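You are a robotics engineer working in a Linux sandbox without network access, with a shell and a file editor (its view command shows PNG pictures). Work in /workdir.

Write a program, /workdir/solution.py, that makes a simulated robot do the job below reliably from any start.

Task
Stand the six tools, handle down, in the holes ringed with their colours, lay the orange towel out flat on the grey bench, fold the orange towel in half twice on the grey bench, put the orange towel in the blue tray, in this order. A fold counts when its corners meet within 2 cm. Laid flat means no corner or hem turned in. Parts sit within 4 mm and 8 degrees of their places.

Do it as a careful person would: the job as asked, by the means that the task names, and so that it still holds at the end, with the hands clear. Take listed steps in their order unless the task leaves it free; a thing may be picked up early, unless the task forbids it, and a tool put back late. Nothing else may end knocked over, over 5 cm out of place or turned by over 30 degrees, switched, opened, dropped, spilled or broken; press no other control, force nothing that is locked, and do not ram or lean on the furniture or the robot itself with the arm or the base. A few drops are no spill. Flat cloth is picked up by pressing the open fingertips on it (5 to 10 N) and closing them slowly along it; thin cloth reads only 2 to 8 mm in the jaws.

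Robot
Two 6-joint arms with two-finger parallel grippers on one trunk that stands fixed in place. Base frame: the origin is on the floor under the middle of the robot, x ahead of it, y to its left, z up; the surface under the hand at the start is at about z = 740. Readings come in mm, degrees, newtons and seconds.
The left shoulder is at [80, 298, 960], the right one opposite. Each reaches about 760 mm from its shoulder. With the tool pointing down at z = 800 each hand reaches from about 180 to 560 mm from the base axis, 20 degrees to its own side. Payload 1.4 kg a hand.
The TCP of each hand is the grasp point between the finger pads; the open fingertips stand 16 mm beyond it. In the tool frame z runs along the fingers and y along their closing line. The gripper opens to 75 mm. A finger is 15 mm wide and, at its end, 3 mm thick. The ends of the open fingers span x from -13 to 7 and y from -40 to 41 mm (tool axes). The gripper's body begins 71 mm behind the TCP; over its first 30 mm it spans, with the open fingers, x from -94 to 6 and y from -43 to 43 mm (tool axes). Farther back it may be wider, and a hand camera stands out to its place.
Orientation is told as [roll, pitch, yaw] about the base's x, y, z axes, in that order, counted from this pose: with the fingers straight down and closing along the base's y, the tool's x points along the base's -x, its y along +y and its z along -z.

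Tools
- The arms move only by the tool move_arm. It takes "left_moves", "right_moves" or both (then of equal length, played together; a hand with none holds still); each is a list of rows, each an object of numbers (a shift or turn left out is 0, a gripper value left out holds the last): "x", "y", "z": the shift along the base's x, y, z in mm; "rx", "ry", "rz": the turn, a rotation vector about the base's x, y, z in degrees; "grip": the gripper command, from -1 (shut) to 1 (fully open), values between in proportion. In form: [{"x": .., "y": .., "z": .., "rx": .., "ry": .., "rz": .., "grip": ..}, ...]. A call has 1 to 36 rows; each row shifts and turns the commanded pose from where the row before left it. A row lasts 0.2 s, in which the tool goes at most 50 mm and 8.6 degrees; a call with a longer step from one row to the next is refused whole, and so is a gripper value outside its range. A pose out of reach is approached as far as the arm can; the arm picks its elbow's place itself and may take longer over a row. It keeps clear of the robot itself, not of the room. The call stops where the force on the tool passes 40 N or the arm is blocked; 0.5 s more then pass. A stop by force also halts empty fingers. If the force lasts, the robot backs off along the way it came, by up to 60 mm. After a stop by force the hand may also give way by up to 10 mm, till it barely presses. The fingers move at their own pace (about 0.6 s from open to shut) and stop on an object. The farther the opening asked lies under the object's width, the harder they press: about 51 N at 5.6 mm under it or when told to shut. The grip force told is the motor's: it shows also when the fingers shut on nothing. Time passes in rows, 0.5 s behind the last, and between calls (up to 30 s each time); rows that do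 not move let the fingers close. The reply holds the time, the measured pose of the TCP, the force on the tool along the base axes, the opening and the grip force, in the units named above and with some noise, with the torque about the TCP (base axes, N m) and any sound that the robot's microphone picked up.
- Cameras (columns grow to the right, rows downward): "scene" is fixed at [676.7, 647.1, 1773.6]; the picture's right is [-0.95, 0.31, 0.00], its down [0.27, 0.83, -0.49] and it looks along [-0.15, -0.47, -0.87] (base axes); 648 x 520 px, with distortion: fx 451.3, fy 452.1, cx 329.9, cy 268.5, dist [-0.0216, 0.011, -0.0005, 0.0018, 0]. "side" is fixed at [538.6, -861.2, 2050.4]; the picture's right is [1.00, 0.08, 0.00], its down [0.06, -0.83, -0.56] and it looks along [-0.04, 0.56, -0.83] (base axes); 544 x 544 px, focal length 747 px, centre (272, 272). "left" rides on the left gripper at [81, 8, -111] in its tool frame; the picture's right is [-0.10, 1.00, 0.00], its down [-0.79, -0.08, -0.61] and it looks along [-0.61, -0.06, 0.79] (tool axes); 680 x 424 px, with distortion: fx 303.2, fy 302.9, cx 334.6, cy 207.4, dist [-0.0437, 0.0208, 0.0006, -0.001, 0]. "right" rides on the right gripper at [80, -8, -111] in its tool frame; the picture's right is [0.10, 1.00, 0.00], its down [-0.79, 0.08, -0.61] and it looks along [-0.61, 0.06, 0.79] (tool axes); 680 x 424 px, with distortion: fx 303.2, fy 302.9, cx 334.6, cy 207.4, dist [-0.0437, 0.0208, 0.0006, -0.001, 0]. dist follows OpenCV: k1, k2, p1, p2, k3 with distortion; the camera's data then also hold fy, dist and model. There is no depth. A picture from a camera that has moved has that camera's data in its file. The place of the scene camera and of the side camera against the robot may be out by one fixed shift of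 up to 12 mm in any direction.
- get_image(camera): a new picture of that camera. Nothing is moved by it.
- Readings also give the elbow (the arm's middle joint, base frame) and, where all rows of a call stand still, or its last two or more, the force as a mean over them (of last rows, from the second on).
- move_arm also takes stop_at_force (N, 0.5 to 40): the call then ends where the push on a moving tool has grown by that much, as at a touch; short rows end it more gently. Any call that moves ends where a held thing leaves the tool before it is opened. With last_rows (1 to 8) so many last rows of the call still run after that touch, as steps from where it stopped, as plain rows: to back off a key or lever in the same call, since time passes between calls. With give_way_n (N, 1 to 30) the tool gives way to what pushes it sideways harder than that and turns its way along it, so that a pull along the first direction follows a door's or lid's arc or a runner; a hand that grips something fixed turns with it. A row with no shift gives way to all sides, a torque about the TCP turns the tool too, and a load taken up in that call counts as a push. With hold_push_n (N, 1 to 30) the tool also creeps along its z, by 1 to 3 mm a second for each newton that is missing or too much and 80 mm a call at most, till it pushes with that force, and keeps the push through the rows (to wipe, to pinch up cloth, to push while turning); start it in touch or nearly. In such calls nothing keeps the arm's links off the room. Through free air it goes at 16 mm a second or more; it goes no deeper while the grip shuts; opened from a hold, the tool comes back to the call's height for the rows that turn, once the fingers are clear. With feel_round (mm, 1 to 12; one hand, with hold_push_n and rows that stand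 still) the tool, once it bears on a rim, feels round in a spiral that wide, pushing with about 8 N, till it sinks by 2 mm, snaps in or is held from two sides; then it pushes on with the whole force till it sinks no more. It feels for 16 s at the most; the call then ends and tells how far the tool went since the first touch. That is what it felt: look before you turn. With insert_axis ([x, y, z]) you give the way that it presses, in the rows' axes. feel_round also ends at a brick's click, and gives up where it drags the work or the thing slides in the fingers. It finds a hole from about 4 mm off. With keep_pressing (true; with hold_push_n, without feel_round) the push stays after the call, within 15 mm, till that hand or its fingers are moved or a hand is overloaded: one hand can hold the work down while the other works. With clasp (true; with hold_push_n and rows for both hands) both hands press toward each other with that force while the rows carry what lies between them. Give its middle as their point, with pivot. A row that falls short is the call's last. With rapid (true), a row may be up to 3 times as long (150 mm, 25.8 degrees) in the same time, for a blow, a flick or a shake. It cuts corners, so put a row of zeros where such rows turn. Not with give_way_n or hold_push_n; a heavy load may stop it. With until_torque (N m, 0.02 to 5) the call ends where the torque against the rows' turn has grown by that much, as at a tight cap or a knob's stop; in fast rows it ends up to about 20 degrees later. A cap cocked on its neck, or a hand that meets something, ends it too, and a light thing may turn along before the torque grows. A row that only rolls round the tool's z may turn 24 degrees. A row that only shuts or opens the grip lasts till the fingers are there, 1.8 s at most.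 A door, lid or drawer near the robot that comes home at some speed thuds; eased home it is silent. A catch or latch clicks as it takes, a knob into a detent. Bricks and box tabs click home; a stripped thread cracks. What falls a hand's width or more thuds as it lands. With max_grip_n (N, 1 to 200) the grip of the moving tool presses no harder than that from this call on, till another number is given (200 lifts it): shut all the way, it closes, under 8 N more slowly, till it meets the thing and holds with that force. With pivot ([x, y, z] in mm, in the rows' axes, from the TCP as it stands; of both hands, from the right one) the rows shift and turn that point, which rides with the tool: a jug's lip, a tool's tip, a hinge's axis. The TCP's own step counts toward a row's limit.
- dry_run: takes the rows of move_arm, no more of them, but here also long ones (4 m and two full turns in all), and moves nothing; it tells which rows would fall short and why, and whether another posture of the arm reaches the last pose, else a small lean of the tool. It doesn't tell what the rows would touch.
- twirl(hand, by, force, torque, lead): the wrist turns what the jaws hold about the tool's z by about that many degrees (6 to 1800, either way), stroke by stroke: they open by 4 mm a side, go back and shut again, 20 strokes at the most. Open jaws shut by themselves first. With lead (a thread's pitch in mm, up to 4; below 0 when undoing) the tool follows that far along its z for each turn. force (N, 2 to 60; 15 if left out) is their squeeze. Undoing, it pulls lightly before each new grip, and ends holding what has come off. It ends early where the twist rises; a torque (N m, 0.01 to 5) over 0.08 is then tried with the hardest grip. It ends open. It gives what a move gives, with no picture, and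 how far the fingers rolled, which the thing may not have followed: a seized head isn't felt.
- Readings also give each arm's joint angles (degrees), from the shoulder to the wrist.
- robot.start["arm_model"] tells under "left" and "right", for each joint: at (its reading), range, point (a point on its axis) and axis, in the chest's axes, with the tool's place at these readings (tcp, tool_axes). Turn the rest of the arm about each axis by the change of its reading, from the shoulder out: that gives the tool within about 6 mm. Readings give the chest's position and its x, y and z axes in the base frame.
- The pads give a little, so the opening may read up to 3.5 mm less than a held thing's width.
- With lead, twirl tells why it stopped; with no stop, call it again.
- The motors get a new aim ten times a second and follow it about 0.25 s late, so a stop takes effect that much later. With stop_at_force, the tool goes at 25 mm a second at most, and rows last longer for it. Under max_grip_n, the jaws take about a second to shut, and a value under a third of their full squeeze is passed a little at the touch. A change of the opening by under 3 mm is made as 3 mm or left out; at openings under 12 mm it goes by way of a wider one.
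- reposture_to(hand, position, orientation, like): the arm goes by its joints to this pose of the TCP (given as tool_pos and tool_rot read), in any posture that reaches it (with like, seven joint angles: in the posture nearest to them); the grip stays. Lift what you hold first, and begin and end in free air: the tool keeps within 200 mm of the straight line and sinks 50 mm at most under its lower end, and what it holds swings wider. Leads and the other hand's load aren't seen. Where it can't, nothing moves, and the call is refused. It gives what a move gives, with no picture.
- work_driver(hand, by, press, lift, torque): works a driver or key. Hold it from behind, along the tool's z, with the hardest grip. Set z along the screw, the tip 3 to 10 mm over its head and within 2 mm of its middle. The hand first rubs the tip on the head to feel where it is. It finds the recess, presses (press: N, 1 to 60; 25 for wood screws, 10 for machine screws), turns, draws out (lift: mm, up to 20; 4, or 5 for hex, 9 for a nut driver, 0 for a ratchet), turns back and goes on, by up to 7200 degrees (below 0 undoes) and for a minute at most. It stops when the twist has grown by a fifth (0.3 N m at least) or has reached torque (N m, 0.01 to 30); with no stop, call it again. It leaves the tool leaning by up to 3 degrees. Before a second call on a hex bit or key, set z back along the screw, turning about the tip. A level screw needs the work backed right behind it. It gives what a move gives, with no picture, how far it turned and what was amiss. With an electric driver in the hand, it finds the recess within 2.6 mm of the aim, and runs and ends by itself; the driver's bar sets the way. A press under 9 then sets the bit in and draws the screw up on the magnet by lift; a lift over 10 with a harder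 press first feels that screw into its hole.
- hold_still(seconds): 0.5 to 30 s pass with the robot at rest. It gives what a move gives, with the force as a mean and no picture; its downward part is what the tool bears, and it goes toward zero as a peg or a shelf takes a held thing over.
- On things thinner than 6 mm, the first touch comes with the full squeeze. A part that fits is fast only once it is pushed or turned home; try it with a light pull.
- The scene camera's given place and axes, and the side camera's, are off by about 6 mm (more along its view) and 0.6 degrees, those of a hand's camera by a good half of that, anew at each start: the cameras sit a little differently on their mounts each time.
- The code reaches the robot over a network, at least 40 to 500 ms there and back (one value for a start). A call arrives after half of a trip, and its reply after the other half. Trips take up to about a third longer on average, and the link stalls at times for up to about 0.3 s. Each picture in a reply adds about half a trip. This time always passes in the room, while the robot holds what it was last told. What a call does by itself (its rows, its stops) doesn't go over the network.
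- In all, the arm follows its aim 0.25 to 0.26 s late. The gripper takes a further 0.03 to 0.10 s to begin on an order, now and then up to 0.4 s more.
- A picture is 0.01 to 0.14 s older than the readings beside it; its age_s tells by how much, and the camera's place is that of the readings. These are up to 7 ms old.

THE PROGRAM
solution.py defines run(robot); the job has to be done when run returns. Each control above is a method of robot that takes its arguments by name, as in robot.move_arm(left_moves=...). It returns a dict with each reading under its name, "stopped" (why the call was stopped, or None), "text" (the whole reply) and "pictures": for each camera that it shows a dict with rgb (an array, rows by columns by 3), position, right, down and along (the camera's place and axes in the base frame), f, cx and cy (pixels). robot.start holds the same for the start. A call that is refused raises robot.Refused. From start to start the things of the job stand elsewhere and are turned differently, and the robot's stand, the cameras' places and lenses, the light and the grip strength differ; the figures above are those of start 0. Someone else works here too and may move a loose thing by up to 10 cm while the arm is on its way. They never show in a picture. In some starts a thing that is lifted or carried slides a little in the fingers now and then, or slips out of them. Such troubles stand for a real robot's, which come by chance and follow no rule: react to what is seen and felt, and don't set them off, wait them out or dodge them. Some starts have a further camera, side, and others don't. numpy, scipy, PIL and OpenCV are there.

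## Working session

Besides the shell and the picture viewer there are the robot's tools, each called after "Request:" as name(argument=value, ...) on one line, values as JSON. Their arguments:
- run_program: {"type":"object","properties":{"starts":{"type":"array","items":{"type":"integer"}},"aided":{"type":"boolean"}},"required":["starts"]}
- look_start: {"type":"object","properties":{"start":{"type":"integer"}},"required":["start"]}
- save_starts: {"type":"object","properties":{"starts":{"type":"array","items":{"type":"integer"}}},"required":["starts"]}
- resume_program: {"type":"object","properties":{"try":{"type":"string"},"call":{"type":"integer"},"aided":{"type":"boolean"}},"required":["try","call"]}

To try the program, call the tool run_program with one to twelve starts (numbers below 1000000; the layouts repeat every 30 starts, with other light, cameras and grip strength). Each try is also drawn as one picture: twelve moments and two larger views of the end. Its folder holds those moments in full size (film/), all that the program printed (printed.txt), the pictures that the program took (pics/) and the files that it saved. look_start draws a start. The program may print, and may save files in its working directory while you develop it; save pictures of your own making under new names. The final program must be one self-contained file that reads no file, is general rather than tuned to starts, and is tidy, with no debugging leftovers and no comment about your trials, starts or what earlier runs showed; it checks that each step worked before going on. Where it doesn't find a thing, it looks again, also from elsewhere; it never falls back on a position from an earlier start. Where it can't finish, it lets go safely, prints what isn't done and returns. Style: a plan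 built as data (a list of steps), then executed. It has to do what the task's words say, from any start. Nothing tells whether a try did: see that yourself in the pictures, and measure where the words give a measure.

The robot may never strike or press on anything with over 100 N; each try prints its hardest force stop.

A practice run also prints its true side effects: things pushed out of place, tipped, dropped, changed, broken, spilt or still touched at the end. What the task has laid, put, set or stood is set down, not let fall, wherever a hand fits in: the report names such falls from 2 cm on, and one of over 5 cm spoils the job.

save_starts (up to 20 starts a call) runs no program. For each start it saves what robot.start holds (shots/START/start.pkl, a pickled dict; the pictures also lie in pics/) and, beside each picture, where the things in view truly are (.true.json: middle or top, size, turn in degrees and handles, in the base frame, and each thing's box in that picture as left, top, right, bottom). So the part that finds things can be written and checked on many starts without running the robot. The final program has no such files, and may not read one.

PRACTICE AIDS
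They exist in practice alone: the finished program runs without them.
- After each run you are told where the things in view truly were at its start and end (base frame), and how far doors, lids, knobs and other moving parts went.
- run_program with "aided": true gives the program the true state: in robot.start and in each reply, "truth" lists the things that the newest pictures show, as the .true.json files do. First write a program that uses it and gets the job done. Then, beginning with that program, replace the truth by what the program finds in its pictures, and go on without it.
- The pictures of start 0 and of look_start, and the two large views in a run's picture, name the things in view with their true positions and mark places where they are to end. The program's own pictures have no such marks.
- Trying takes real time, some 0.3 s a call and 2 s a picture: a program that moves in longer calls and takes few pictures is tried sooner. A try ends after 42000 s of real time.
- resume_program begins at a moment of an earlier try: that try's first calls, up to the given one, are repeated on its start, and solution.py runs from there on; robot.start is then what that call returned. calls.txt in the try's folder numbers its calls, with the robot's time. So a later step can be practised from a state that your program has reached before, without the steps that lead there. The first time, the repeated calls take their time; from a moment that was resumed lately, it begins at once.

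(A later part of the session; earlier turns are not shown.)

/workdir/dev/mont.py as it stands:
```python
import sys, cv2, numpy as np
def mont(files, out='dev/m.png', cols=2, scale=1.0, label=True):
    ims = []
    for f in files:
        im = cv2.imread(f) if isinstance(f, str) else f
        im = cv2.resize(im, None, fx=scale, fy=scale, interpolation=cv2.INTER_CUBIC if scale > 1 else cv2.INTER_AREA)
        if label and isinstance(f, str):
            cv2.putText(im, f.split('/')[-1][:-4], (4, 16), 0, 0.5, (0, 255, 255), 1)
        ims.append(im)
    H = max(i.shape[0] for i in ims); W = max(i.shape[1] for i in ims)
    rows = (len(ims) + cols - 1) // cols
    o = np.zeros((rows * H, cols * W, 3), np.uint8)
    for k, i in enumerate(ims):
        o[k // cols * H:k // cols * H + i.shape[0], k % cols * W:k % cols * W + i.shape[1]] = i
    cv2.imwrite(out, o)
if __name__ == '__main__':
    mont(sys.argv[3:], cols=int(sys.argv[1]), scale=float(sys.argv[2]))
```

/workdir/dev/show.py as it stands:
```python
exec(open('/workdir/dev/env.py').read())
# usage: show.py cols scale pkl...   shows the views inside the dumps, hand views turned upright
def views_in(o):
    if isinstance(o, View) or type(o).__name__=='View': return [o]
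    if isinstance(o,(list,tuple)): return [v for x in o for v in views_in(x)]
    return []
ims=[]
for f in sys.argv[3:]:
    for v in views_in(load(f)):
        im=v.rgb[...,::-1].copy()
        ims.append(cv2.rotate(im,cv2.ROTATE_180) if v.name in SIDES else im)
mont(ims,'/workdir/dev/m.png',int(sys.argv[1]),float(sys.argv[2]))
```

```bash
cd /workdir/dev; cat src/70_cloth.py src/74_flatten.py
```

```text
# ---------------------------------------------------------------- handling cloth

# A tip is pinched along its middle line, with the outer finger on the bench beside it.
TIP_OPENING, TIP_DEPTH = 60.0, 47.0
SLIDE_REACH = 612.0
ONE_LAYER = 5.6  # the most that a single layer reads in the jaws


def rub(rig, grips, opening, widths, force):
    """Presses the fingertips down while they go through these widths; from the opening to the last width, each hand goes from its first pose to its second."""
    aims = {}
    for arm, grip in grips.items():
        track = [arm.joints_for(raised(pose_between(*grip, (w - opening) / (widths[-1] - opening)), 1)) for w in np.append(widths[0], widths)]
        aims[arm] = [a + arm.lean_for(q, -(force + 0.3 * (k % 2)) * UP) for k, (a, q) in enumerate(zip(arm.aims(track), track))]
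    return rig.play(aims, dict.fromkeys(grips, [None, None, *widths[1:]]), rest=3)


def pinch(rig, grips, opening, force=4.0):
    """Presses the open fingertips on the cloth, closes them slowly along it, and tells whether they hold some.

    grips gives each arm's poses in touch with the bench, as it begins to close and as it ends."""
    poses = {arm: pose for arm, (pose, _) in grips.items()}
    rig.move({arm: [raised(pose, 24)] for arm, pose in poses.items()}, speed=110, openings=dict.fromkeys(grips, opening), rest=2)
    rig.settle({arm: raised(pose, 24) for arm, pose in poses.items()}, 1.6, 16 * UP, (1, 1, 0.3), tries=3)
    rig.move({arm: [raised(pose, 3)] for arm, pose in poses.items()}, speed=45, rest=1)
    LOG('  low', *[x for arm, pose in poses.items() for x in (tips_of(arm.pose) - tips_of(pose), arm.force)])
    for _ in range(3):
        if rub(rig, grips, opening, np.append(np.linspace(min(max(arm.width for arm in grips), opening), 13, 9), 0), force):
            break
    LOG('  shut', *[x for arm, (_, pose) in grips.items() for x in (tips_of(arm.pose) - tips_of(pose), arm.force, arm.width)], CORNERS())
    return all(map(is_holding, grips))


def slide(scene, strokes, force=1.5):
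    """Presses the shut fingertips lightly on the cloth and slides them; strokes lists each hand's points, with the axes that it should have there."""
    rig, stages = scene.rig, []
    poses = {arm: tips_at(*strokes[arm][0]) if arm in strokes else arm.pose for arm in rig.arms.values()}
    for places in zip(*strokes.values()):
        poses = free_poses(scene, dict(zip(strokes, places)), poses)
        stages.append({arm: poses[arm] for arm in strokes})
    LOG('   stages', {arm.name[0]: ' '.join('%d/%d/%d/%d' % (yaw_of(p[1]), np.degrees(np.arccos(np.clip(-p[1][2, 2], -1, 1))), arm.slack(p), scene.room(arm, p, 0, s.get(rig.other(arm)))) for s in stages for p in [s[arm]]) for arm in strokes})
    first, last = stages[0], stages[-1]
    travel(scene, {arm: raised(pose, 32) for arm, pose in first.items()}, dict.fromkeys(first, 0), rest=2)
    rig.settle({arm: raised(pose, 24) for arm, pose in first.items()}, 3.0, 16 * UP, (1, 1, 0.3), tries=2)
    rig.move({arm: [raised(pose, -2)] for arm, pose in first.items()}, speed=45, rest=3, push=-force * UP)
    LOG('  pressed', force, *[x for arm, pose in first.items() for x in (arm.name[0], tips_of(arm.pose) - tips_of(pose), arm.force)], CORNERS())
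    offsets = {arm: tips_of(arm.pose) - tips_of(pose) for arm, pose in first.items()}
    leads = dict.fromkeys(first, np.zeros(3))
    for stage in stages[1:] + [last] * 5:
        rig.move({arm: [(p + offsets[arm] + leads[arm], R)] for arm, (p, R) in stage.items()}, speed=45, rest=2, push=-force * UP)
        misses = {arm: at_height(tips_of(pose) + offsets[arm] - tips_of(arm.pose), 0) for arm, pose in stage.items()}
        LOG('  slid', *[x for arm in stage for x in (arm.name[0], 'miss', tips_of(stage[arm]) + offsets[arm] - tips_of(arm.pose), arm.force)], CORNERS())
        if stage is last:
            misses = {arm: miss for arm, miss in misses.items() if miss @ unit(strokes[arm][-1][0] - strokes[arm][-2][0]) > 3}
        if not misses:
            break
        leads.update({arm: leads[arm] + miss * min(1.2 if stage is last else 0.7, 9 / length(miss)) for arm, miss in misses.items()})
    rig.move({arm: [raised(arm.pose, 45)] for arm in first}, speed=80, rest=0)


def check_holding(arms):
    for arm in arms:
        if not is_holding(arm):
            raise Failure('the towel is not in the %s hand' % arm.name)


def carry_cloth(scene, ways, speed=130.0, rest=1):
    done = carry(scene, ways, speed, rest)
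    check_holding(ways)
    if not done:
        raise Failure('the arms were stopped: %s' % scene.rig.stopped)


def draw(scene, ways, speed=130.0, rest=1):
    """Takes held tips through points, each given against the workplace with the heading in which the cloth runs from the hand."""
    origin = at_height(scene.workplace, BENCH)
    carry_cloth(scene, {arm: [(origin + point, rz(inward) @ scene.holds[arm]) for point, inward in way] for arm, way in ways.items()}, speed, rest)


def let_go(scene, ways, opening):
    """Opens the hands while they take their first step, and moves them on; ways lists each hand's shifts from where it is."""
    rig = scene.rig
    poses = {arm: arm.pose for arm in ways}
    rig.move({arm: [shifted(poses[arm], way[0])] for arm, way in ways.items()}, speed=60, openings=dict.fromkeys(ways, opening), rest=3)
    carry(scene, {arm: [(tips_of(poses[arm]) + shift, poses[arm][1]) for shift in way[1:]] for arm, way in ways.items()}, speed=90, rest=0)


def tip_pose(scene, arm, tip):
    """The cost and pose for pinching a tip, best with the hand's front toward its own side of the cloth, and never across the tray's wall."""
    point = tip.point + (TIP_DEPTH - TIP_OPENING / 2) * along(tip.inward) + floor_under(scene, tip.point) * UP
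    swerves = [swerve for swerve in (*range(-50, 51, 10), *range(130, 231, 10))
               if scene.tray.gap(point + np.outer(np.linspace(-36, 36, 9), along(tip.inward + swerve))).min() > 14]
    options = [(abs(wrap(swerve, 180)) + 30 * (swerve > 90) + 0.4 * abs(lean), tips_at(point, hand_axes(tip.inward + 90 * arm.side + swerve, lean)))
               for swerve in swerves for lean in (0, 8, 16, 22, 28, 33, 38, 43, -8, -16)]
    return cheapest(scene, arm, options, TIP_OPENING, scene.rig.other(arm).pose, (0, 70))


def floor_under(scene, point):
    """The height above the bench of what lies under a point."""
    on_board = (abs(scene.board.to_local(point)[:2]) < BOARD_HALF).all()
    return BOARD_TOP if on_board else TRAY_FLOOR * (abs(scene.tray.to_local(point)[:2]) < TRAY_HALF).all()


def reach_tip(scene, arm, tip):
    cost, pose = tip_pose(scene, arm, tip)
    if cost > 160:
        raise Failure('the %s hand cannot get at the towel' % arm.name)
    return pose


def sight_tip(scene, arm, tip):
    """Takes the open hand over a tip, and returns the tip as the hand sees it from there."""
    first = tip
    for _ in range(3):
        travel(scene, {arm: raised(reach_tip(scene, arm, tip), 70)}, {arm: TIP_OPENING}, rest=4)
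        if tip.flaw == SHAPELESS:
            break
        view = look(scene, arm.name)
        DUMP('tip', [view])
        footprint, sought = towel_footprint([view]), tip
        tip = footprint.tip_near(sought.point, 35) or footprint.end_toward(first.inward + 180, first.point, 0.6)
        LOG('  tip', arm.name, *sought, 'seen', *tip, CORNERS())
        if length(tip.point - sought.point) < 40:
            break
    return tip


def note_hold(scene, arm, pose, inward):
    scene.holds[arm] = hand_axes(90 * arm.side + wrap(yaw_of(pose[1]) - inward + 90, 180))


def take_tip(scene, arm, tip):
    """Pinches a tip, harder if the first pinch misses, and lifts it a little; tells whether it was a clean corner."""
    for force in (2.5 if tip.flaw == SHAPELESS else 4.0, 8.0):
        tip = sight_tip(scene, arm, tip)
        pose = reach_tip(scene, arm, tip)
        if length(turn_of(pose[1] @ arm.pose[1].T)) > 25:
            travel(scene, {arm: raised(pose, 70)}, rest=0)
        if pinch(scene.rig, {arm: (pose, shifted(pose, 8 * along(tip.inward)))}, TIP_OPENING, force):
            carry(scene, {arm: [(tips_of(pose) + 45 * UP + 20 * along(tip.inward), pose[1])]})
            if is_holding(arm):
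                break
        LOG('TROUBLE missed', CORNERS())
    check_holding([arm])
    note_hold(scene, arm, pose, tip.inward)
    return tip.flaw < 0.3 and arm.width < ONE_LAYER


def put_down(scene):
    """Lets go of any cloth; if it is lifted, it is first hung over the middle of the bench and lowered there or, failing that, where it is."""
    rig = scene.rig
    arms = [arm for arm in rig.arms.values() if is_holding(arm)]
    if not arms:
        return
    both, ways = len(arms) == 2, {}
    for arm in arms:
        place, R = at_height(scene.workplace + [205, 135 * arm.side * both], BENCH + 30), hand_axes(yaw_of(arm.pose[1]))
        ways[arm] = [(place + (270 if both else 400) * UP, R), (place, R)]
    try:
        if max(tips_of(arm.pose)[2] for arm in arms) > BENCH + 35:
            if not both:
                travel(scene, {rig.other(arms[0]): rest_pose(rig.other(arms[0]))}, rest=0)
            carry(scene, ways, speed=110)
        let_go(scene, dict.fromkeys(arms, [8 * UP, 110 * UP]), 45)
    except Failure as failure:
        LOG('TROUBLE put down', failure)
        drops = {arm: next((drop for drop in range(5, 500, 5) if scene.room(arm, raised(arm.pose, -drop), 45) < 20), 5) - 5 for arm in arms}
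        rig.move({arm: [raised(arm.pose, -drop)] for arm, drop in drops.items()}, speed=80)
        rig.grip(arms, [45] * 3)


# ---------------------------------------------------------------- laying the towel flat
# Hung by one corner, the towel shows the opposite one; held by both and trailed, it shows the other two.
# Held by a hem and trailed, it lays the opposite hem out clean. Places are given against the workplace.

EDGE_INSET = TIP_DEPTH / np.sqrt(2)
# Throws: how far out and how high the hands are, row by row. They swing the hanging towel out and drop it, so that its end cannot tuck under.
THROW_END = (168, 490), (202, 497), (278, 500), (320, 500), (318, 495), (280, 460), (247, 396), (220, 325), (197, 290)
THROW_FLAPS = (330, 290), (285, 275), (248, 252), (216, 220), (186, 187), (156, 155), (125, 120)
THROW_NEAR = (298, 422), (290, 431), (216, 427), (138, 434), (135, 435), (188, 371), (209, 297), (216, 236), (222, 213)
THROW_FAR = (180, 420), (235, 426), (320, 432), (375, 430), (375, 420), (345, 385), (310, 315), (275, 245), (230, 195), (195, 170)
HEM_SPAN = 250.0  # between hands that hold a short hem taut by its corners


def find_towel(scene, views):
    """The towel's footprint in the views or, failing that, as the hands see it from other places."""
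    for xy in ((450, -250), (600, -50), (450, 250), (300, 60), (450, -480), None):
        footprint = towel_footprint(views)
        if footprint.box() is not None:
            return footprint
        if xy:
            arm = scene.rig.left if xy[1] > 0 else scene.rig.right
            withdraw(scene.rig)
            views = [look(scene, arm.name)] if look_at(scene.rig, arm, at_height(xy, BENCH), 430) else []
    raise Failure('it is nowhere to be seen')


def upper_tip(scene, arm, corner, outward, layers):
    """The corner of the uppermost of so many layers, as the hand sees it from above."""
    top = BENCH + floor_under(scene, at_height(corner, BENCH)) + LAYER * layers + 1
    view = peer(scene, arm, at_height(corner, top), [-UP], outward + 180)
    return Tip(at_height(layer_corners(view, corner, outward, top)[0][0] if view else corner, BENCH), outward + 180, 0)


def peel(scene, tips, layers):
    """Pinches the uppermost of so many layers by its tips.

    The fingers pass over the layers under it; they are set lower if they catch nothing, and higher if they catch two."""
    rig = scene.rig
    poses = {arm: raised(reach_tip(scene, arm, tip), LAYER * layers - 3.5) for arm, tip in tips.items()}
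    for arm, pose in poses.items():
        note_hold(scene, arm, pose, tips[arm].inward)
        LOG('  PEEL', layers, arm.name, tips[arm].point, tips[arm].inward, yaw_of(pose[1]), CORNERS())
    travel(scene, {arm: raised(pose, 45) for arm, pose in poses.items()}, dict.fromkeys(poses, TIP_OPENING), rest=0)
    for n in range(3):
        if n:
            rig.move({arm: [raised(pose, 4)] for arm, pose in poses.items()}, speed=50, openings=dict.fromkeys(poses, TIP_OPENING), rest=2)
        pinch(rig, {arm: (pose, shifted(pose, 8 * along(tips[arm].inward))) for arm, pose in poses.items()}, TIP_OPENING, 0.3)
        LOG('  PEELED', n, *[x for arm, pose in poses.items() for x in (arm.name, tips_of(pose)[2] - BENCH, tips_of(arm.pose)[2] - BENCH, arm.width)], CORNERS())
        poses = {arm: raised(pose, 3 if is_holding(arm) else -3) for arm, pose in poses.items() if not 1 < arm.width < ONE_LAYER}
        if not poses:
            break


def lift_layer(scene, corners, layers):
    """Lifts the uppermost of so many layers by its corners, each given by its place and the heading outward."""
    tips = {arm: upper_tip(scene, arm, *corner, layers) for arm, corner in corners.items()}
    peel(scene, tips, layers)
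    carry_cloth(scene, {arm: [(tips_of(arm.pose) + 45 * UP + 20 * along(tip.inward), arm.pose[1])] for arm, tip in tips.items()})


def unfold(scene):
    """Takes the halved towel by the corners of its upper layer, and throws it open."""
    yaw, scene.open_side = frame_yaw(scene.towel), None
    lift_layer(scene, {arm: (scene.towel[OWN_CORNERS[arm.name][1]], yaw + 45 * arm.side) for arm in scene.rig.arms.values()}, 2)
    lay_near(scene, 160)


def pick_up(scene, footprint):
    """Takes the towel by a tip or, if it lies folded or tips have not served, by its upper layer; returns the hand that has it."""
    rig, middle = scene.rig, at_height(footprint.cells.mean(0), BENCH)
    ends = [footprint.end_toward(a) for a in range(0, 360, 45)] + footprint.tips()
    within = [Tip(end.point + 50 * along(end.inward), end.inward, SHAPELESS) for end in ends]
    scene.pickups += 1
    open_side, scene.open_side = scene.open_side, None
    if open_side is not None and footprint.is_packet():
        lift_layer(scene, {rig.right: (footprint.end_toward(open_side).point, open_side)}, 4 if footprint.area < 0.4 * TOWEL_LENGTH * TOWEL_WIDTH else 2)
        return rig.right
    layered = open_side is not None or scene.pickups % 4 == 0 or footprint.is_packet()
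    toward = 0.5 * layered * along(-45) if open_side is None else 1.5 * along(open_side)
    for tips in [ends] * (not layered) + [within, [Tip(middle, a, SHAPELESS) for a in range(0, 360, 90)]]:
        options = [(tip_pose(scene, arm, tip)[0] + 400 * tip.flaw - 0.6 * length(tip.point - middle) + 60 * (arm is rig.left)
                    - (tip.point - middle) @ toward, arm, tip) for tip in tips for arm in (rig.right, rig.left)]
        _, arm, tip = min(options, key=lambda option: option[0])
        try:
            take_tip(scene, arm, tip)
            return arm
        except Failure as failure:
            LOG('TROUBLE', failure, CORNERS())
            put_down(scene)
            travel(scene, {arm: rest_pose(arm)})
    raise Failure('neither hand gets hold of the towel')


def throw(scene, ways, rows):
    """Plays a throw; ways turns its rows into the hands' ways."""
    draw(scene, ways(rows[:1]), speed=110, rest=6)
    LOG('  hang', *[arm.width for arm in scene.rig.arms.values()], CORNERS())
    t = _STATE['t']
    draw(scene, ways(rows[1:]), speed=None)
    LOG('  thrown', _STATE['t'] - t, len(rows), *[tips_of(arm.pose) - at_height(scene.workplace, BENCH) for arm in ways(rows)], CORNERS())


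def side_by_side(scene, y, gap, inward, rows):
    """Both hands' ways through these distances and heights; the cloth runs from the right hand in the inward heading, and mirrored from the left."""
    return {arm: [((x, y + arm.side * gap / 2, height), -inward * arm.side) for x, height in rows] for arm in scene.rig.arms.values()}


def stretch(scene):
    """Lifts the towel with both hands and draws them apart until it is taut; returns how far apart they are then."""
    def span():
        return length(tips_of(scene.rig.left.pose) - tips_of(scene.rig.right.pose))

    draw(scene, side_by_side(scene, -25, np.clip(span(), 215, 380), 90, [(200, 200), (270, 300)]), rest=0)
    for gap in (285, 380, 470):
        if gap > span() + 30:
            draw(scene, side_by_side(scene, -25, gap, 90, [(270, 300)]), speed=70, rest=2)
            LOG('  stretch', gap, span(), *[x for arm in scene.rig.arms.values() for x in (arm.width, arm.force)], CORNERS())
            if span() < gap - 18:
                break
    return span()


def trail(scene, arm):
    """Lets the towel hang from one hand and trails it on the bench; returns its end or, if that hung short, its cleanest tip."""
    other, inward = scene.rig.other(arm), -40 * arm.side

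    def ways(rows):
        return {arm: [(np.array([25, 170 * arm.side, height]) + out * along(inward), inward) for out, height in rows]}

    travel(scene, {other: rest_pose(other)}, rest=0)
    draw(scene, ways([(230, 250), (THROW_END[0][0], 440)]), speed=150, rest=0)
    throw(scene, ways, THROW_END)
    draw(scene, ways([(0, 190)]))
    views = overview(scene, [other])
    DUMP('trail', views)
    footprint, hand = towel_footprint(views), at_height(tips_of(arm.pose), BENCH)
    tips = [footprint.end_toward(inward)]
    LOG('  trail', tips_of(arm.pose), *tips[0], length(tips[0].point - hand), CORNERS())
    if length(tips[0].point - hand) < 300:
        tips += [tip for tip in footprint.tips() if length(tip.point - hand) > 130 and tip_pose(scene, other, tip)[0] < 120]
    return min(tips, key=lambda tip: 700 * tip.flaw - length(tip.point - hand))


def take_diagonal(scene, footprint):
    """Takes the towel by a tip, and then by its end, hand over hand, until they hold opposite corners; returns how far apart these are."""
    arm = pick_up(scene, footprint)
    for _ in range(4):
        other = scene.rig.other(arm)
        take_tip(scene, other, trail(scene, arm))
        span = stretch(scene)
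        if span > 385:
            return span
        let_go(scene, {arm: [np.array([0, -10 * arm.side, 0]), np.array([0, 50 * arm.side, 50])]}, 50)
        arm = other
    raise Failure('the towel does not hang out')


def trade_corner(scene, span):
    """Trails the towel by its diagonal; the hand that is farther from the free corner then takes that one, which puts a short hem between the hands."""
    rig, middle = scene.rig, at_height((scene.workplace[0] + 215, 0), BENCH)
    for _ in range(2):
        throw(scene, partial(side_by_side, scene, -25, span - 8, 90), THROW_FLAPS)
        draw(scene, side_by_side(scene, -scene.workplace[1], span - 15, 90, [(55, 75)]), speed=110, rest=3)
        views = [look(scene, name) for name in [*SIDES, *rig.fixed]]
        DUMP('tips', views)
        footprint = towel_footprint(views)
        tips = [tip for tip in footprint.tips() if length(tip.point - middle) < 190] + [footprint.end_toward(0, middle)]
        tip = min(tips, key=lambda tip: 400 * tip.flaw - tip.point[0])
        LOG('  flaps', 0, scene.workplace, [(t.point[:2].astype(int).tolist(), round(float(t.flaw), 2)) for t in tips], CORNERS())
        if tip.flaw < 0.3 and tip.point[0] > middle[0] - 35:
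            break
    arm = max(rig.arms.values(), key=lambda arm: length(tips_of(arm.pose) - tip.point))
    carry(scene, {arm: [(at_height(scene.workplace + [110, 135 * arm.side], BENCH + 30), hand_axes(yaw_of(arm.pose[1])))]}, speed=110)
    let_go(scene, {arm: [8 * UP, 110 * UP]}, 45)
    take_tip(scene, arm, tip)


def near_hem(scene, footprint):
    """The left and the right tip of a short hem that lies toward the robot and in reach, or None."""
    rig, found = scene.rig, []
    tips = [tip for tip in footprint.tips() if tip.flaw < 0.4] + [footprint.end_toward(a) for a in (135, -135)]
    for left in tips:
        for right in tips:
            span, run = length(left.point - right.point), heading(right.point - left.point)
            angles = wrap(np.array([left.inward - run, run + 180 - right.inward]))
            if 235 < span < 325 and abs(wrap(run + 90)) < 40 and abs(angles - 45).max() < 40:
                cost = max(tip_pose(scene, rig.left, left)[0], tip_pose(scene, rig.right, right)[0])
                LOG('  hem', left.point, right.point, span, angles, left.flaw, right.flaw, cost, footprint.area)
                found += [(left.flaw + right.flaw + (abs(span - 292) + abs(angles - 45).sum()) / 100, left, right)] * bool(cost < 150)
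    return min(found, key=lambda hem: hem[0])[1:] if found and footprint.area > 0.58 * TOWEL_LENGTH * TOWEL_WIDTH else None


def lay_near(scene, inward):
    """Throws the towel toward the robot by the held hem, so that the other hem lies clean and near."""
    ways = partial(side_by_side, scene, -25, HEM_SPAN, inward)
    draw(scene, ways([(230, 200), (THROW_NEAR[0][0], 380)]), rest=0)
    throw(scene, ways, THROW_NEAR)
    draw(scene, ways([(335, 190), (335, 35)]))
    LOG('  AWAY', 2, scene.workplace, CORNERS())
    let_go(scene, dict.fromkeys(scene.rig.arms.values(), [8 * UP, 110 * UP]), 50)


def lay_far(scene):
    """Throws the towel out by the held hem, and draws it flat toward the robot."""
    ways = partial(side_by_side, scene, -4, HEM_SPAN, 20)
    draw(scene, ways([(171, 200), (THROW_FAR[0][0], 380)]), rest=0)
    throw(scene, ways, THROW_FAR)
    draw(scene, side_by_side(scene, -4, HEM_SPAN, 45, [(EDGE_INSET + 55, 45), (EDGE_INSET, 10)]), speed=90, rest=2)
    LOG('  TOWARD', 3, scene.workplace, CORNERS())
    let_go(scene, {arm: [np.array([-3, 3 * arm.side, 6]), np.array([-12, 12 * arm.side, 70])] for arm in scene.rig.arms.values()}, 40)


def smooth(scene):
    """Strokes that end of the spread towel outward which is farther from where it should lie."""
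    rig, corners = scene.rig, scene.towel
    shifts = rectangle(scene.workplace + [TOWEL_LENGTH / 2 - 2, 0], 0, (TOWEL_LENGTH / 2 + 8, TOWEL_WIDTH / 2 + 2)) - corners
    shifts[:, 0] = [min(shifts[0, 0], -3), min(shifts[1, 0], -3), max(shifts[2, 0], 3), max(shifts[3, 0], 3)]
    strokes = {}
    for arm, k in zip((rig.left, rig.right), max(([0, 1], [3, 2]), key=lambda end: length(shifts[end]).max())):
        inward, across = unit(corners[3 - k] - corners[k]), unit(corners[k ^ 1] - corners[k])
        points, shift = corners[k] + 35 * across + np.outer(np.arange(40, 200, 5), inward), shifts[k] * min(1, 65 / length(shifts[k]))
        point = points[(length(points + shift - arm_base(arm.side)[:2]) < SLIDE_REACH).argmax()]
        ends = [at_height(p, BENCH + LAYER) for p in (point, point + shift)]
        R = free_pose(scene, arm, max(ends, key=lambda p: length(p - arm_base(arm.side))), hand_axes(heading(ends[0] - arm_base(arm.side)) - 35 * arm.side), 0)[1]
        strokes[arm] = [(p, R) for p in ends]
    LOG('  SMOOTH', 'near' if k == 1 else 'far', *[x[0][:2] for s in strokes.values() for x in s], CORNERS())
    slide(scene, strokes)


def lies_flat(scene, views):
    """Whether the towel lies flat, and on the workplace."""
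    return lies_as(FLAT, scene, views) and length(scene.towel[:2].mean(0) - scene.workplace) < 35 and abs(frame_yaw(scene.towel)) < 6


def lay_flat(scene):
    """Spreads the towel out on the workplace, whatever state it is in.

    A spread towel is smoothed and a near hem is thrown out; if that does not do, the towel is turned end for end, and at last taken up anew."""
    arms, hems, strokes = list(scene.rig.arms.values()), 0, 0
    put_down(scene)
    while scene.rig.spent < 1:
        views = make_room(scene)
        if lies_flat(scene, views):
            scene.open_side = None
            return
        LOG('UNFLAT', REPORT())
        footprint = find_towel(scene, views)
        strokes = strokes + 1 if strokes < 4 and lies_as(SPREAD, scene, views) and length(scene.towel[:2].mean(0) - scene.workplace) < 90 else 0
        scene.tray_touched = True
        try:
            if strokes:
                smooth(scene)
                continue
            if scene.open_side is not None and lies_as(DOUBLED, scene, views):
                unfold(scene)
                continue
            hem = near_hem(scene, footprint) if hems < 7 else None
            hems = hems + 1 if hem else 0
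            if not hem:
                trade_corner(scene, take_diagonal(scene, footprint))
                lay_near(scene, 160)
            elif all([take_tip(scene, arm, tip) for arm, tip in zip(arms, hem)]) and hems % 4:
                lay_far(scene)
            else:
                lay_near(scene, 20)
        except TROUBLES as failure:
            scene.rig.say('Taking the towel up again: %s' % failure)
            LOG('TROUBLE', failure, CORNERS(), '' if isinstance(failure, Failure) else traceback.format_exc())
            put_down(scene)
    raise Failure('it does not come to lie flat')
```

```bash
cd /workdir/dev; cat g1.py; cat env.py; cat ed.py
```

```text
# offline dry run with a drawn world
exec(open('/workdir/dev/f1.py').read().split("if __name__")[0])
CHECKPOINT=ORDER=lambda *a:None
PATIENCE=(0,1),(70,70)
def dry(s,verbose):
    global LOG
    sc,d=scene_of(s); fake(sc); rig=sc.rig; tr=d['blue tray']; W=dict(tray=Tray((*tr.get('centre',tr.get('top'))[:2],tr['yaw']+90)))
    for a in rig.arms.values(): a.q=a.joints_for(rest_pose(a)); a.aim=a.q.copy()
    A=np.array(d['orange towel']['own_corners'][2][:2]); c=np.array(d['orange towel']['centre'][:2])
    W['towel']=np.array([A,A+130*along(85)[:2],c+[0,110],c+[-90,20],c+[-50,-70],A+130*along(172)[:2]]);W['h']=6
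    pics=rig.robot.start['pictures']
    def look_(n):
        v=View(n,dict(pics[n]),rig.fixed[n] if n in rig.fixed else rig.arms[n].camera()); im=np.full_like(v.rgb,100)
        g=v.on_level(np.stack(np.meshgrid(np.arange(im.shape[1]),np.arange(im.shape[0])),-1)+.5,BENCH); g1=v.on_level(np.stack(np.meshgrid(np.arange(im.shape[1]),np.arange(im.shape[0])),-1)+.5,BENCH+30)
        plan=Plan((0,-700),(1000,600),1.0)
        for poly,h,col in ((W['tray'].corners,30,(30,70,130)),(W['towel'],W['h'],(170,85,35))):
            m=plan.fill(poly)
            for k in (0,.5,1): im[plan.read(m,g+(g1-g)*k*h/30)>.5]=col
        v.rgb=im
        if n in rig.arms: rig.arms[n].hide_gripper(v)
        return v
    rig.look=look_
    G=globals(); saved={}
    def hook(name,after=None,before=None):
        f=saved[name]=G[name]
        def g(*a,**k):
            before and before(); r=f(*a,**k); after and after(); return r
        G[name]=g
    o=lambda *p:sc.workplace+np.array(p,float)
    def tr_(): h=o(25,-170);u=along(40)[:2];v=along(130)[:2];e=h+350*u; W['towel']=np.array([e,e-70*u+70*v,h+60*u+50*v,h+60*u-50*v,e-70*u-70*v])
    def st(t,h=6): return lambda:W.update(towel=t(),h=h)
    hook('trail',before=tr_); hook('shift_tray',after=lambda:W.update(tray=Tray(sc.tray.place)))
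    hook('trade_corner',before=st(lambda:np.array([o(20,200),o(20,-200),o(240,-85),o(180,-25),o(200,57)])-[0,sc.workplace[1]]))
    hook('lay_near',after=st(lambda:rectangle(o(203,-12),2,(162,145))))
    hook('lay_far',after=st(lambda:rectangle(o(193,-13),-4,(190,148)))); hook('smooth',after=st(lambda:rectangle(o(203,3),2,(204,148))))
    def apex(): W['towel']=rectangle(o(150,2),1,(60,149)) if W['h']==6 else rectangle(o(150,0),-2,(58,102))
    hook('take_hem',after=apex)
    hook('fold_over',after=lambda:W.update(towel=rectangle(o(106,-4),-2,(102,154)),h=12) if W['h']==6 else W.update(towel=rectangle(o(133,0),-2,(77,102)),h=22))
    hook('turn_towel',after=st(lambda:rectangle(o(160,0),-2,(154,102)),12))
    hook('put_in_tray',after=st(lambda:rectangle(sc.tray.pose[0],0,(102,77)),22))
    saved['stretch']=G['stretch']; G['stretch']=lambda scene:(saved['stretch'](scene),450)[1]
    saved['TOWEL']=G['TOWEL']; G['TOWEL']=lambda:np.array([[900,900,0.]]*4)
    lines=[]; LOG=lambda *a:lines.append(' '.join(str(round(float(x),2) if isinstance(x,(float,np.floating)) else x) for x in a))
    t=time.time(); VAR.update(until=1,rng=np.random.default_rng(0))
    try: left=execute(sc,[Step('', lambda s: None, None, 1)] + [s._replace(tries=1) for s in build_plan(sc)[6:-1]])
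    finally:
        G.update(saved)
        if verbose: print('\n'.join(l[:330] for l in lines))
    import re
    worst=[(int(m[2]),int(m[3]),k) for k,l in enumerate(lines) if 'carry' in l or 'stages' in l for m in re.findall(r'(-?\d+)/(-?\d+)/(-?\d+)/(-?\d+)',l)]
    print(s,'left',[x.name for x in left][:1],[l[:80] for l in lines if 'TROUBLE' in l],'slack',min(worst),'room',min(w[1:] for w in worst),'travel',min((float(l.split()[-1]),k) for k,l in enumerate(lines) if 'travel' in l),round(time.time()-t))
for s in sys.argv[2:]: dry(int(s),int(sys.argv[1]))
import glob, sys
sys.path.insert(0, '/workdir/dev')
for _f in sorted(glob.glob('/workdir/dev/src/[0-9]*.py')) + ['/workdir/dev/devlib.py']:
    exec(compile(open(_f).read(), _f, 'exec'))
ALIAS()
from mont import mont
def LOG(*a): print(*[round(float(x), 2) if isinstance(x, (float, np.floating)) else x for x in a])
def SAVE(name, image): pass
def DUMP(name, thing): pass
def load(f): return pickle.load(open(f, 'rb'))
import json
def picture_of(f):
    p = json.load(open(f[:-4] + '.json')); p['rgb'] = cv2.imread(f)[..., ::-1].copy(); return p
class Replay:
    "gives the pictures of a run in their order"
    def __init__(self, run):
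        self.start = load('/workdir/shots/%s/start.pkl' % run.split('start')[1])
        self.files = [f for f in sorted(glob.glob('/workdir/runs/%s/pics/*.png' % run)) if not os.path.basename(f).startswith('000')]
    def get_image(self, camera):
        f = self.files.pop(0); assert camera in os.path.basename(f), (f, camera)
        return {'pictures': {camera: picture_of(f)}}
def survey_views(run, n=14):
    r = Replay(run); rig = Rig(r); views = []
    while len(views) < n:
        name = os.path.basename(r.files[0])[:-4].split('_')[-1]
        if name == 'right' and len(views) > 4 and views[-1].name == 'left': break
        views.append(rig.look(name))
    return rig, views
class Fake:
    "a robot that goes exactly where it is told"
    Refused = Exception
    def __init__(self, scene): self.scene = scene
def fake(scene):
    rig = scene.rig
    def play(aims, grips=None, rest=0, **k):
        for a in aims:
            a.aim = aims[a][-1]; a.q = a.aim.copy()
            if grips and a in grips: a.width = max(grips[a][-1], 4)
        return True
    rig.play = play
    for a in rig.arms.values(): a.aims = lambda track: track
def sub(f,a,b,n=1):
    f='/workdir/dev/src/'+f if '/' not in f else f
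    s=open(f).read(); assert a in s,(f,a); open(f,'w').write(s.replace(a,b) if n==0 else s.replace(a,b,n))
def cut(f,a,b,new):
    "replace from the start of a up to (not including) b; b=None: to the end"
    f='/workdir/dev/src/'+f if '/' not in f else f
    s=open(f).read(); i=s.index(a); j=len(s) if b is None else s.index(b,i+1); open(f,'w').write(s[:i]+new+s[j:])
```

```bash
cd /workdir/dev; time python3 g1.py 1 3 2>&1 | tail -70 | cut -c1-260
```

```text
  slid l miss [0.2 0.4 4.8] [-0.9 -0.4  0.4] r miss [0.1 0.5 2.1] [ 0.3  0.  -0.1] | [] None
  slid l miss [ 1.6 -0.6  5.4] [-0.9 -0.4  0.4] r miss [0.3 0.6 2.1] [ 0.3  0.  -0.1] | [] None
  slid l miss [ 2.1 -1.   6.6] [-0.9 -0.4  0.4] r miss [0.5 0.7 2.2] [ 0.3  0.  -0.1] | [] None
   carry {'l': '-56/17/31/68 -56/20/24/93 -56/24/11/111 -56/15/21/85 -56/0/10/51 -56/0/27/42', 'r': '-56/0/30/68 -56/0/9/92 -56/15/8/104 -56/7/18/93 -56/0/24/87 -56/0/41/26'}
   carry {'l': '-56/7/22/50', 'r': '-56/0/20/84'}
   travel 70 0 18.82 36.82
   tray rs [ 563.9 -375.1] -1.94 [256. 168. 192. 344.] 1.0
  slab [[255, 49], [248, -155], [554, -165], [561, 36]] [307. 204. 307. 203.] 1.0 lack [1.1 0.8 0.8 0.9] creased 0.0 | [] None
DONE turn the towel lengthwise  | [[0.0,0.0,0.0],[0.0,0.0,0.0],[0.0,0.0,0.0],[0.0,0.0,0.0]]
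STEP fold the towel in half again
   travel 70 0 9.41 27.41
  sight left [[-0.0, 1.0], [-0.0, 1.0], [-0.0, 1.0], [1.0, 2.0]] [232. 256. 104. 224.] 1.0
  corner left 0 [255.1  49.9] [0.1 0.1] [96.  0.  0. 88.] 1.0
  sight right [[-1.0, -9.0], [-0.0, -1.0], [-0.0, -1.0], [-0.0, -8.0]] [232. 216.  88. 248.] 1.0
  corner right 1 [ 247.9 -155.9] [ 0. -0.] [96. 88.  0.  0.] 1.0
  low [-0.  0.  3.] [-0.9 -0.4  0.4] [-0. -0.  3.] [ 0.3  0.  -0.1]
  shut [-17.   19.2 -15.3] [-0.9 -0.4  0.4] 4 [-17.7 -12.5  -9.5] [ 0.3  0.  -0.1] 4 | [] None
  held [ 32.4  -2.4 -15.3] 4 [32.8  7.9 -9.5] 4 | [[0.0,0.0,0.0],[0.0,0.0,0.0],[0.0,0.0,0.0],[0.0,0.0,0.0]]
  trim 0.0
   carry {'l': '-91/20/47/69 -91/21/48/69 -91/21/47/69', 'r': '88/21/31/69 88/21/33/69 88/21/33/69'}
  apex left 4 [[449.0, -162.0], [457.0, 42.0]] [[-8.0, -4.0], [-7.0, -2.0]] [216. 128. 224. 128.] 1.0 lack [0.9 1.9] | [] None
  apex right 4 [[449.0, -164.0], [457.0, 34.0]] [[-8.0, -5.0], [-7.0, -10.0]] [224. 128. 224. 136.] 1.0 lack [1.9 0.6] | [] None
   carry {'l': '-92/21/48/60 -89/25/32/60', 'r': '87/21/45/60 84/25/36/60'}
  corner left 3 [457.   41.8] [0.1 4.1] [ 0.  0. 88. 88.] 1.0
  corner right 2 [ 448.9 -163.9] [-0.1 -1. ] [ 0. 88. 88.  0.] 1.0
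   carry {'l': '-89/25/29/38', 'r': '84/25/35/51'}
  before [-0.  0. 22.] 4 [-0. -0. 22.] 4 | [[0.0,0.0,0.0],[0.0,0.0,0.0],[0.0,0.0,0.0],[0.0,0.0,0.0]]
  down [418.  42.] [-0.  0. 22.] 4 [ 408.2 -155.5] [-0. -0. 22.] 4 gap 195.63 197.68 | [[0.0,0.0,0.0],[0.0,0.0,0.0],[0.0,0.0,0.0],[0.0,0.0,0.0]]
   carry {'l': '-89/25/20/14 -94/33/53/11 -96/38/53/10', 'r': '84/25/28/59 84/25/20/59 84/25/7/82'}
   travel 70 0 0.0 10.53
   tray rs [ 563.9 -375.1] -1.94 [256. 168. 192. 344.] 1.0
  slab [[305, 46], [298, -158], [450, -162], [458, 39]] [153. 204. 154. 202.] 1.0 lack [0.9 0.2 1.  0.9] creased 0.0 | [] None
   peer right [ 450.7 -162.7  765. ] [-0. -0. -1.] 132.91 0.0 132.91 23.02 81.84
   travel 70 0 58.09 76.09
   peer right [ 450.9 -162.8  752.5] [ 0.   0.9 -0.5] 87.91 0.0 87.91 38.87 55.69
   travel 70 0 37.68 55.68
  PEER 0 right 740.0 4 True 3.93 [[2.0, -3.0], [3.0, -3.0], [3.0, -2.0], [2.0, -0.0]] | [[0.0,0.0,0.0],[0.0,0.0,0.0],[0.0,0.0,0.0],[0.0,0.0,0.0]]
DONE fold the towel in half again  | [[0.0,0.0,0.0],[0.0,0.0,0.0],[0.0,0.0,0.0],[0.0,0.0,0.0]]
STEP put the towel in the tray
   travel 70 0 29.72 47.72
  sight right [[-0.0, -5.0], [0.0, -1.0], [0.0, -0.0], [0.0, -3.0]] [  0. 104. 232. 120.] 1.0
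  corner right 2 [ 451. -163.] [-0.  0.] [ 0. 96. 88.  0.] 1.0
  low [-0. -0.  3.] [ 0.3  0.  -0.1]
  shut [-17.6 -17.8 -25.5] [ 0.3  0.  -0.1] 4 | [] None
  HELD 4 6 [ 32.7  47.  -25.5] [[116.0, 409.0, -714.0], [116.0, 409.0, -714.0], [116.0, 409.0, -714.0], [116.0, 409.0, -714.0]]
   carry {'r': '-2/13/57/67 -2/13/40/146 -2/13/27/180 -2/13/12/177'}
  HUNG 4 [[13.0, 371.0, -986.0], [13.0, 371.0, -986.0], [13.0, 371.0, -986.0], [13.0, 371.0, -986.0]]
   carry {'r': '-20/13/10/174 -38/21/20/177 -56/21/9/155 -75/37/31/168 -94/44/17/151'}
  IN 4 [178.5  65.  272. ] [[-527.0, 401.0, -744.0], [-527.0, 401.0, -744.0], [-527.0, 401.0, -744.0], [-527.0, 401.0, -744.0]]
   tray rss [ 564.  -374.7] -1.87 [296. 312. 288. 312.] 1.0
   carry {'r': '-94/44/17/151 -93/36/21/144 -92/21/18/121 -92/16/41/69 -92/20/44/43 -92/20/44/32'}
  IN 4 [-0.  0. 14.] [[-527.0, 401.0, -744.0], [-527.0, 401.0, -744.0], [-527.0, 401.0, -744.0], [-527.0, 401.0, -744.0]]
   carry {'r': '-92/20/47/11 -92/20/47/68'}
   travel 70 0 46.31 64.31
   tray rs [ 563.8 -375.2] -1.9 [264. 168. 184. 344.] 1.0
   tray rs [ 563.8 -375.2] -1.9 [264. 168. 184. 344.] 1.0
   tray r [ 564.6 -375.1] -1.92 [256. 200. 256. 192.] 1.0
  in tray 33044.0 [154. 212.] 1.01 -39.75 [-4.6 -0.1  0. ] 1.96 [ 564.6 -375.1  740. ] -1.96 | [] None
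   peer right [ 454. -452.  769.] [-0. -0. -1.] 45.0 0.0 45.0 11.84 31.86
   travel 70 0 13.87 31.87
   peer right [ 461.2 -451.6  756.5] [ 0.9  0.  -0.5] 0.0 0.0 0.0 41.36 32.21
   travel 70 0 6.73 24.73
  PEER 0 right 744.0 4 True 7.65 [[4.0, -5.0], [4.0, -5.0], [5.0, -4.0], [4.0, -7.0]] | [[0.0,0.0,0.0],[0.0,0.0,0.0],[0.0,0.0,0.0],[0.0,0.0,0.0]]
DONE put the towel in the tray  | [[0.0,0.0,0.0],[0.0,0.0,0.0],[0.0,0.0,0.0],[0.0,0.0,0.0]]
STEP put the tray back
   travel 70 0 21.98 39.98
   tray rs [ 563.8 -375.2] -1.9 [264. 168. 184. 344.] 1.0
  home [-0.2 -0.1  0. ]
DONE put the tray back  | [[0.0,0.0,0.0],[0.0,0.0,0.0],[0.0,0.0,0.0],[0.0,0.0,0.0]]
3 left [] [] slack (7, 49, 74) room (9, 51) travel (-6.37, 94) 51
real	0m52.006s
user	0m47.801s
sys	0m2.633s
```

```bash
cd /workdir/dev; time python3 g1.py 1 5 > /tmp/g1.txt 2>&1; grep -n -E "STEP|DONE|NUDGE|PEER|TROUBLE| s  " /tmp/g1.txt | cut -c1-200; tail -1 /tmp/g1.txt
```

```text
1:    0 s  Done: .
2:    0 s  Done: lay the towel flat.
3:    0 s  The corners on the left of the first fold are 1 mm apart.
4:    0 s  The corners on the right of the first fold are 1 mm apart.
5:    0 s  Done: fold the towel in half.
6:    0 s  The upper corner lies 3 mm back and -2 mm ahead.
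7:    0 s  The upper corner lies 3 mm back and -2 mm ahead.
8:    0 s  The upper corner lies 3 mm back and -2 mm ahead.
9:    0 s  The upper corner lies 2 mm back and -2 mm ahead.
10:    0 s  The upper corner lies 3 mm back and -2 mm ahead.
11:    0 s  Done: allow for the thickness of the second fold.
12:    0 s  Done: turn the towel lengthwise.
13:    0 s  The corners of the second fold are 2 mm apart.
14:    0 s  Done: fold the towel in half again.
15:    0 s  The corners in the tray are 6 mm apart.
16:    0 s  Done: put the towel in the tray.
17:    0 s  Done: put the tray back.
18:STEP 
19:DONE   | [[0.0,0.0,0.0],[0.0,0.0,0.0],[0.0,0.0,0.0],[0.0,0.0,0.0]]
20:STEP lay the towel flat
126:DONE lay the towel flat  | [[0.0,0.0,0.0],[0.0,0.0,0.0],[0.0,0.0,0.0],[0.0,0.0,0.0]]
127:STEP fold the towel in half
152:  PEER 0 left 740.0 2 True 3.56 [[2.0, -3.0], [3.0, -2.0], [3.0, -1.0]] | [[0.0,0.0,0.0],[0.0,0.0,0.0],[0.0,0.0,0.0],[0.0,0.0,0.0]]
155:  PEER 0 right 740.0 2 True 4.27 [[2.0, -3.0], [3.0, -3.0], [3.0, -2.0]] | [[0.0,0.0,0.0],[0.0,0.0,0.0],[0.0,0.0,0.0],[0.0,0.0,0.0]]
156:DONE fold the towel in half  | [[0.0,0.0,0.0],[0.0,0.0,0.0],[0.0,0.0,0.0],[0.0,0.0,0.0]]
157:STEP allow for the thickness of the second fold
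160:  PEER 0 right 740.0 2 True 4.27 [[2.0, -3.0], [3.0, -3.0], [3.0, -2.0]] | [[0.0,0.0,0.0],[0.0,0.0,0.0],[0.0,0.0,0.0],[0.0,0.0,0.0]]
161:NUDGE 2 0 [ 0.3 20.1] | [[0.0,0.0,0.0],[0.0,0.0,0.0],[0.0,0.0,0.0],[0.0,0.0,0.0]]
171:  PEER 0 right 740.0 2 True 3.92 [[2.0, -3.0], [3.0, -2.0], [3.0, -1.0]] | [[0.0,0.0,0.0],[0.0,0.0,0.0],[0.0,0.0,0.0],[0.0,0.0,0.0]]
172:NUDGE 2 0 [ 0.1 20.4] | [[0.0,0.0,0.0],[0.0,0.0,0.0],[0.0,0.0,0.0],[0.0,0.0,0.0]]
182:  PEER 0 right 740.0 2 True 3.93 [[2.0, -3.0], [3.0, -2.0], [3.0, -2.0]] | [[0.0,0.0,0.0],[0.0,0.0,0.0],[0.0,0.0,0.0],[0.0,0.0,0.0]]
183:NUDGE 2 0 [ 0.1 20.4] | [[0.0,0.0,0.0],[0.0,0.0,0.0],[0.0,0.0,0.0],[0.0,0.0,0.0]]
193:  PEER 0 right 740.0 2 True 4.04 [[2.0, -2.0], [4.0, -2.0], [4.0, -1.0]] | [[0.0,0.0,0.0],[0.0,0.0,0.0],[0.0,0.0,0.0],[0.0,0.0,0.0]]
194:NUDGE 2 0 [-0.2 20.7] | [[0.0,0.0,0.0],[0.0,0.0,0.0],[0.0,0.0,0.0],[0.0,0.0,0.0]]
204:  PEER 0 right 740.0 2 True 3.93 [[2.0, -3.0], [3.0, -2.0], [3.0, -2.0]] | [[0.0,0.0,0.0],[0.0,0.0,0.0],[0.0,0.0,0.0],[0.0,0.0,0.0]]
209:DONE allow for the thickness of the second fold  | [[0.0,0.0,0.0],[0.0,0.0,0.0],[0.0,0.0,0.0],[0.0,0.0,0.0]]
210:STEP turn the towel lengthwise
226:DONE turn the towel lengthwise  | [[0.0,0.0,0.0],[0.0,0.0,0.0],[0.0,0.0,0.0],[0.0,0.0,0.0]]
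227:STEP fold the towel in half again
254:  PEER 0 right 740.0 4 True 3.57 [[2.0, -3.0], [3.0, -2.0], [3.0, -2.0], [1.0, 0.0]] | [[0.0,0.0,0.0],[0.0,0.0,0.0],[0.0,0.0,0.0],[0.0,0.0,0.0]]
255:DONE fold the towel in half again  | [[0.0,0.0,0.0],[0.0,0.0,0.0],[0.0,0.0,0.0],[0.0,0.0,0.0]]
256:STEP put the towel in the tray
281:  PEER 0 right 744.0 4 True 7.02 [[4.0, -5.0], [4.0, -5.0], [5.0, -4.0], [4.0, -6.0]] | [[0.0,0.0,0.0],[0.0,0.0,0.0],[0.0,0.0,0.0],[0.0,0.0,0.0]]
282:DONE put the towel in the tray  | [[0.0,0.0,0.0],[0.0,0.0,0.0],[0.0,0.0,0.0],[0.0,0.0,0.0]]
283:STEP put the tray back
294:DONE put the tray back  | [[0.0,0.0,0.0],[0.0,0.0,0.0],[0.0,0.0,0.0],[0.0,0.0,0.0]]
5 left [] [] slack (6, 36, 204) room (9, 58) travel (3.36, 101) 58
real	0m58.681s
user	0m54.963s
sys	0m2.690s
```

```bash
cd /workdir; for d in runs/088_*; do echo $d $(grep -E "DONE" $d/log.txt | awk '{printf "%s:%s%s ", $1, $3=="NOT"?"!":"", $3=="NOT"?$5 $6 $7 $NF="":$4}' | cut -c1-250); done; cat dev/last.sh; for d in runs/086_*; do echo $d $(grep -E "DONE (lay|stand the)" $d/log.txt | awk '{printf "%s ", $1}' | cut -c1-200); done
```

```text
runs/088_start270
runs/088_start271
runs/088_start272
runs/088_start273
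runs/088_start275
runs/088_start276
runs/088_start277
runs/088_start278
runs/088_start279
runs/088_start281
runs/088_start282
runs/088_start283
#!/bin/bash
cd /workdir; r=$(ls -d runs/* | tail -1); date; echo $r; grep -v "carry\|travel" $r/log.txt | cut -c1-${3:-300}; python3 dev/show.py ${1:-2} ${2:-1} $r/d*.pkl
runs/086_start210 684.4 1716.7 1981.4 2653.9
runs/086_start212 891.5
runs/086_start213 885.1 1301.4 1601.7 2153.9 2687.4
runs/086_start215 1395.4 1783.8
runs/086_start216 526.0 1246.9 1596.5 2163.4 2170.7
runs/086_start217 581.6
runs/086_start218 685.5 1056.7 1357.0 1403.6 1450.7 1497.6 1544.0 1590.8 1637.9 1684.4 1731.0 1778.1 1824.7 1871.6 1918.3 1964.9
runs/086_start220 706.4 1275.5 1660.1 2532.1
runs/086_start223 581.6 1054.4 1313.7 1838.2 2341.3
runs/086_start226 615.5 2176.8 2226.2 2275.9 2325.8 2375.2 2425.1 2474.8 2524.7 2574.2 2623.7 2673.3 2723.1
runs/086_start227
runs/086_start228 630.1 910.6 1742.1 2022.6 2305.8awk: cmd. line:1: {printf "%s:%s%s ", $1, $3=="NOT"?"!":"", $3=="NOT"?$5 $6 $7 $NF="":$4}
awk: cmd. line:1:                                                                 ^ syntax error
awk: cmd. line:1: {printf "%s:%s%s ", $1, $3=="NOT"?"!":"", $3=="NOT"?$5 $6 $7 $NF="":$4}
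awk: cmd. line:1:                                                                 ^ syntax error
awk: cmd. line:1: {printf "%s:%s%s ", $1, $3=="NOT"?"!":"", $3=="NOT"?$5 $6 $7 $NF="":$4}
awk: cmd. line:1:                                                                 ^ syntax error
awk: cmd. line:1: {printf "%s:%s%s ", $1, $3=="NOT"?"!":"", $3=="NOT"?$5 $6 $7 $NF="":$4}
awk: cmd. line:1:                                                                 ^ syntax error
awk: cmd. line:1: {printf "%s:%s%s ", $1, $3=="NOT"?"!":"", $3=="NOT"?$5 $6 $7 $NF="":$4}
awk: cmd. line:1:                                                                 ^ syntax error
awk: cmd. line:1: {printf "%s:%s%s ", $1, $3=="NOT"?"!":"", $3=="NOT"?$5 $6 $7 $NF="":$4}
awk: cmd. line:1:                                                                 ^ syntax error
awk: cmd. line:1: {printf "%s:%s%s ", $1, $3=="NOT"?"!":"", $3=="NOT"?$5 $6 $7 $NF="":$4}
awk: cmd. line:1:                                                                 ^ syntax error
awk: cmd. line:1: {printf "%s:%s%s ", $1, $3=="NOT"?"!":"", $3=="NOT"?$5 $6 $7 $NF="":$4}
awk: cmd. line:1:                                                                 ^ syntax error
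awk: cmd. line:1: {printf "%s:%s%s ", $1, $3=="NOT"?"!":"", $3=="NOT"?$5 $6 $7 $NF="":$4}
awk: cmd. line:1:                                                                 ^ syntax error
awk: cmd. line:1: {printf "%s:%s%s ", $1, $3=="NOT"?"!":"", $3=="NOT"?$5 $6 $7 $NF="":$4}
awk: cmd. line:1:                                                                 ^ syntax error
awk: cmd. line:1: {printf "%s:%s%s ", $1, $3=="NOT"?"!":"", $3=="NOT"?$5 $6 $7 $NF="":$4}
awk: cmd. line:1:                                                                 ^ syntax error
awk: cmd. line:1: {printf "%s:%s%s ", $1, $3=="NOT"?"!":"", $3=="NOT"?$5 $6 $7 $NF="":$4}
awk: cmd. line:1:                                                                 ^ syntax error
```

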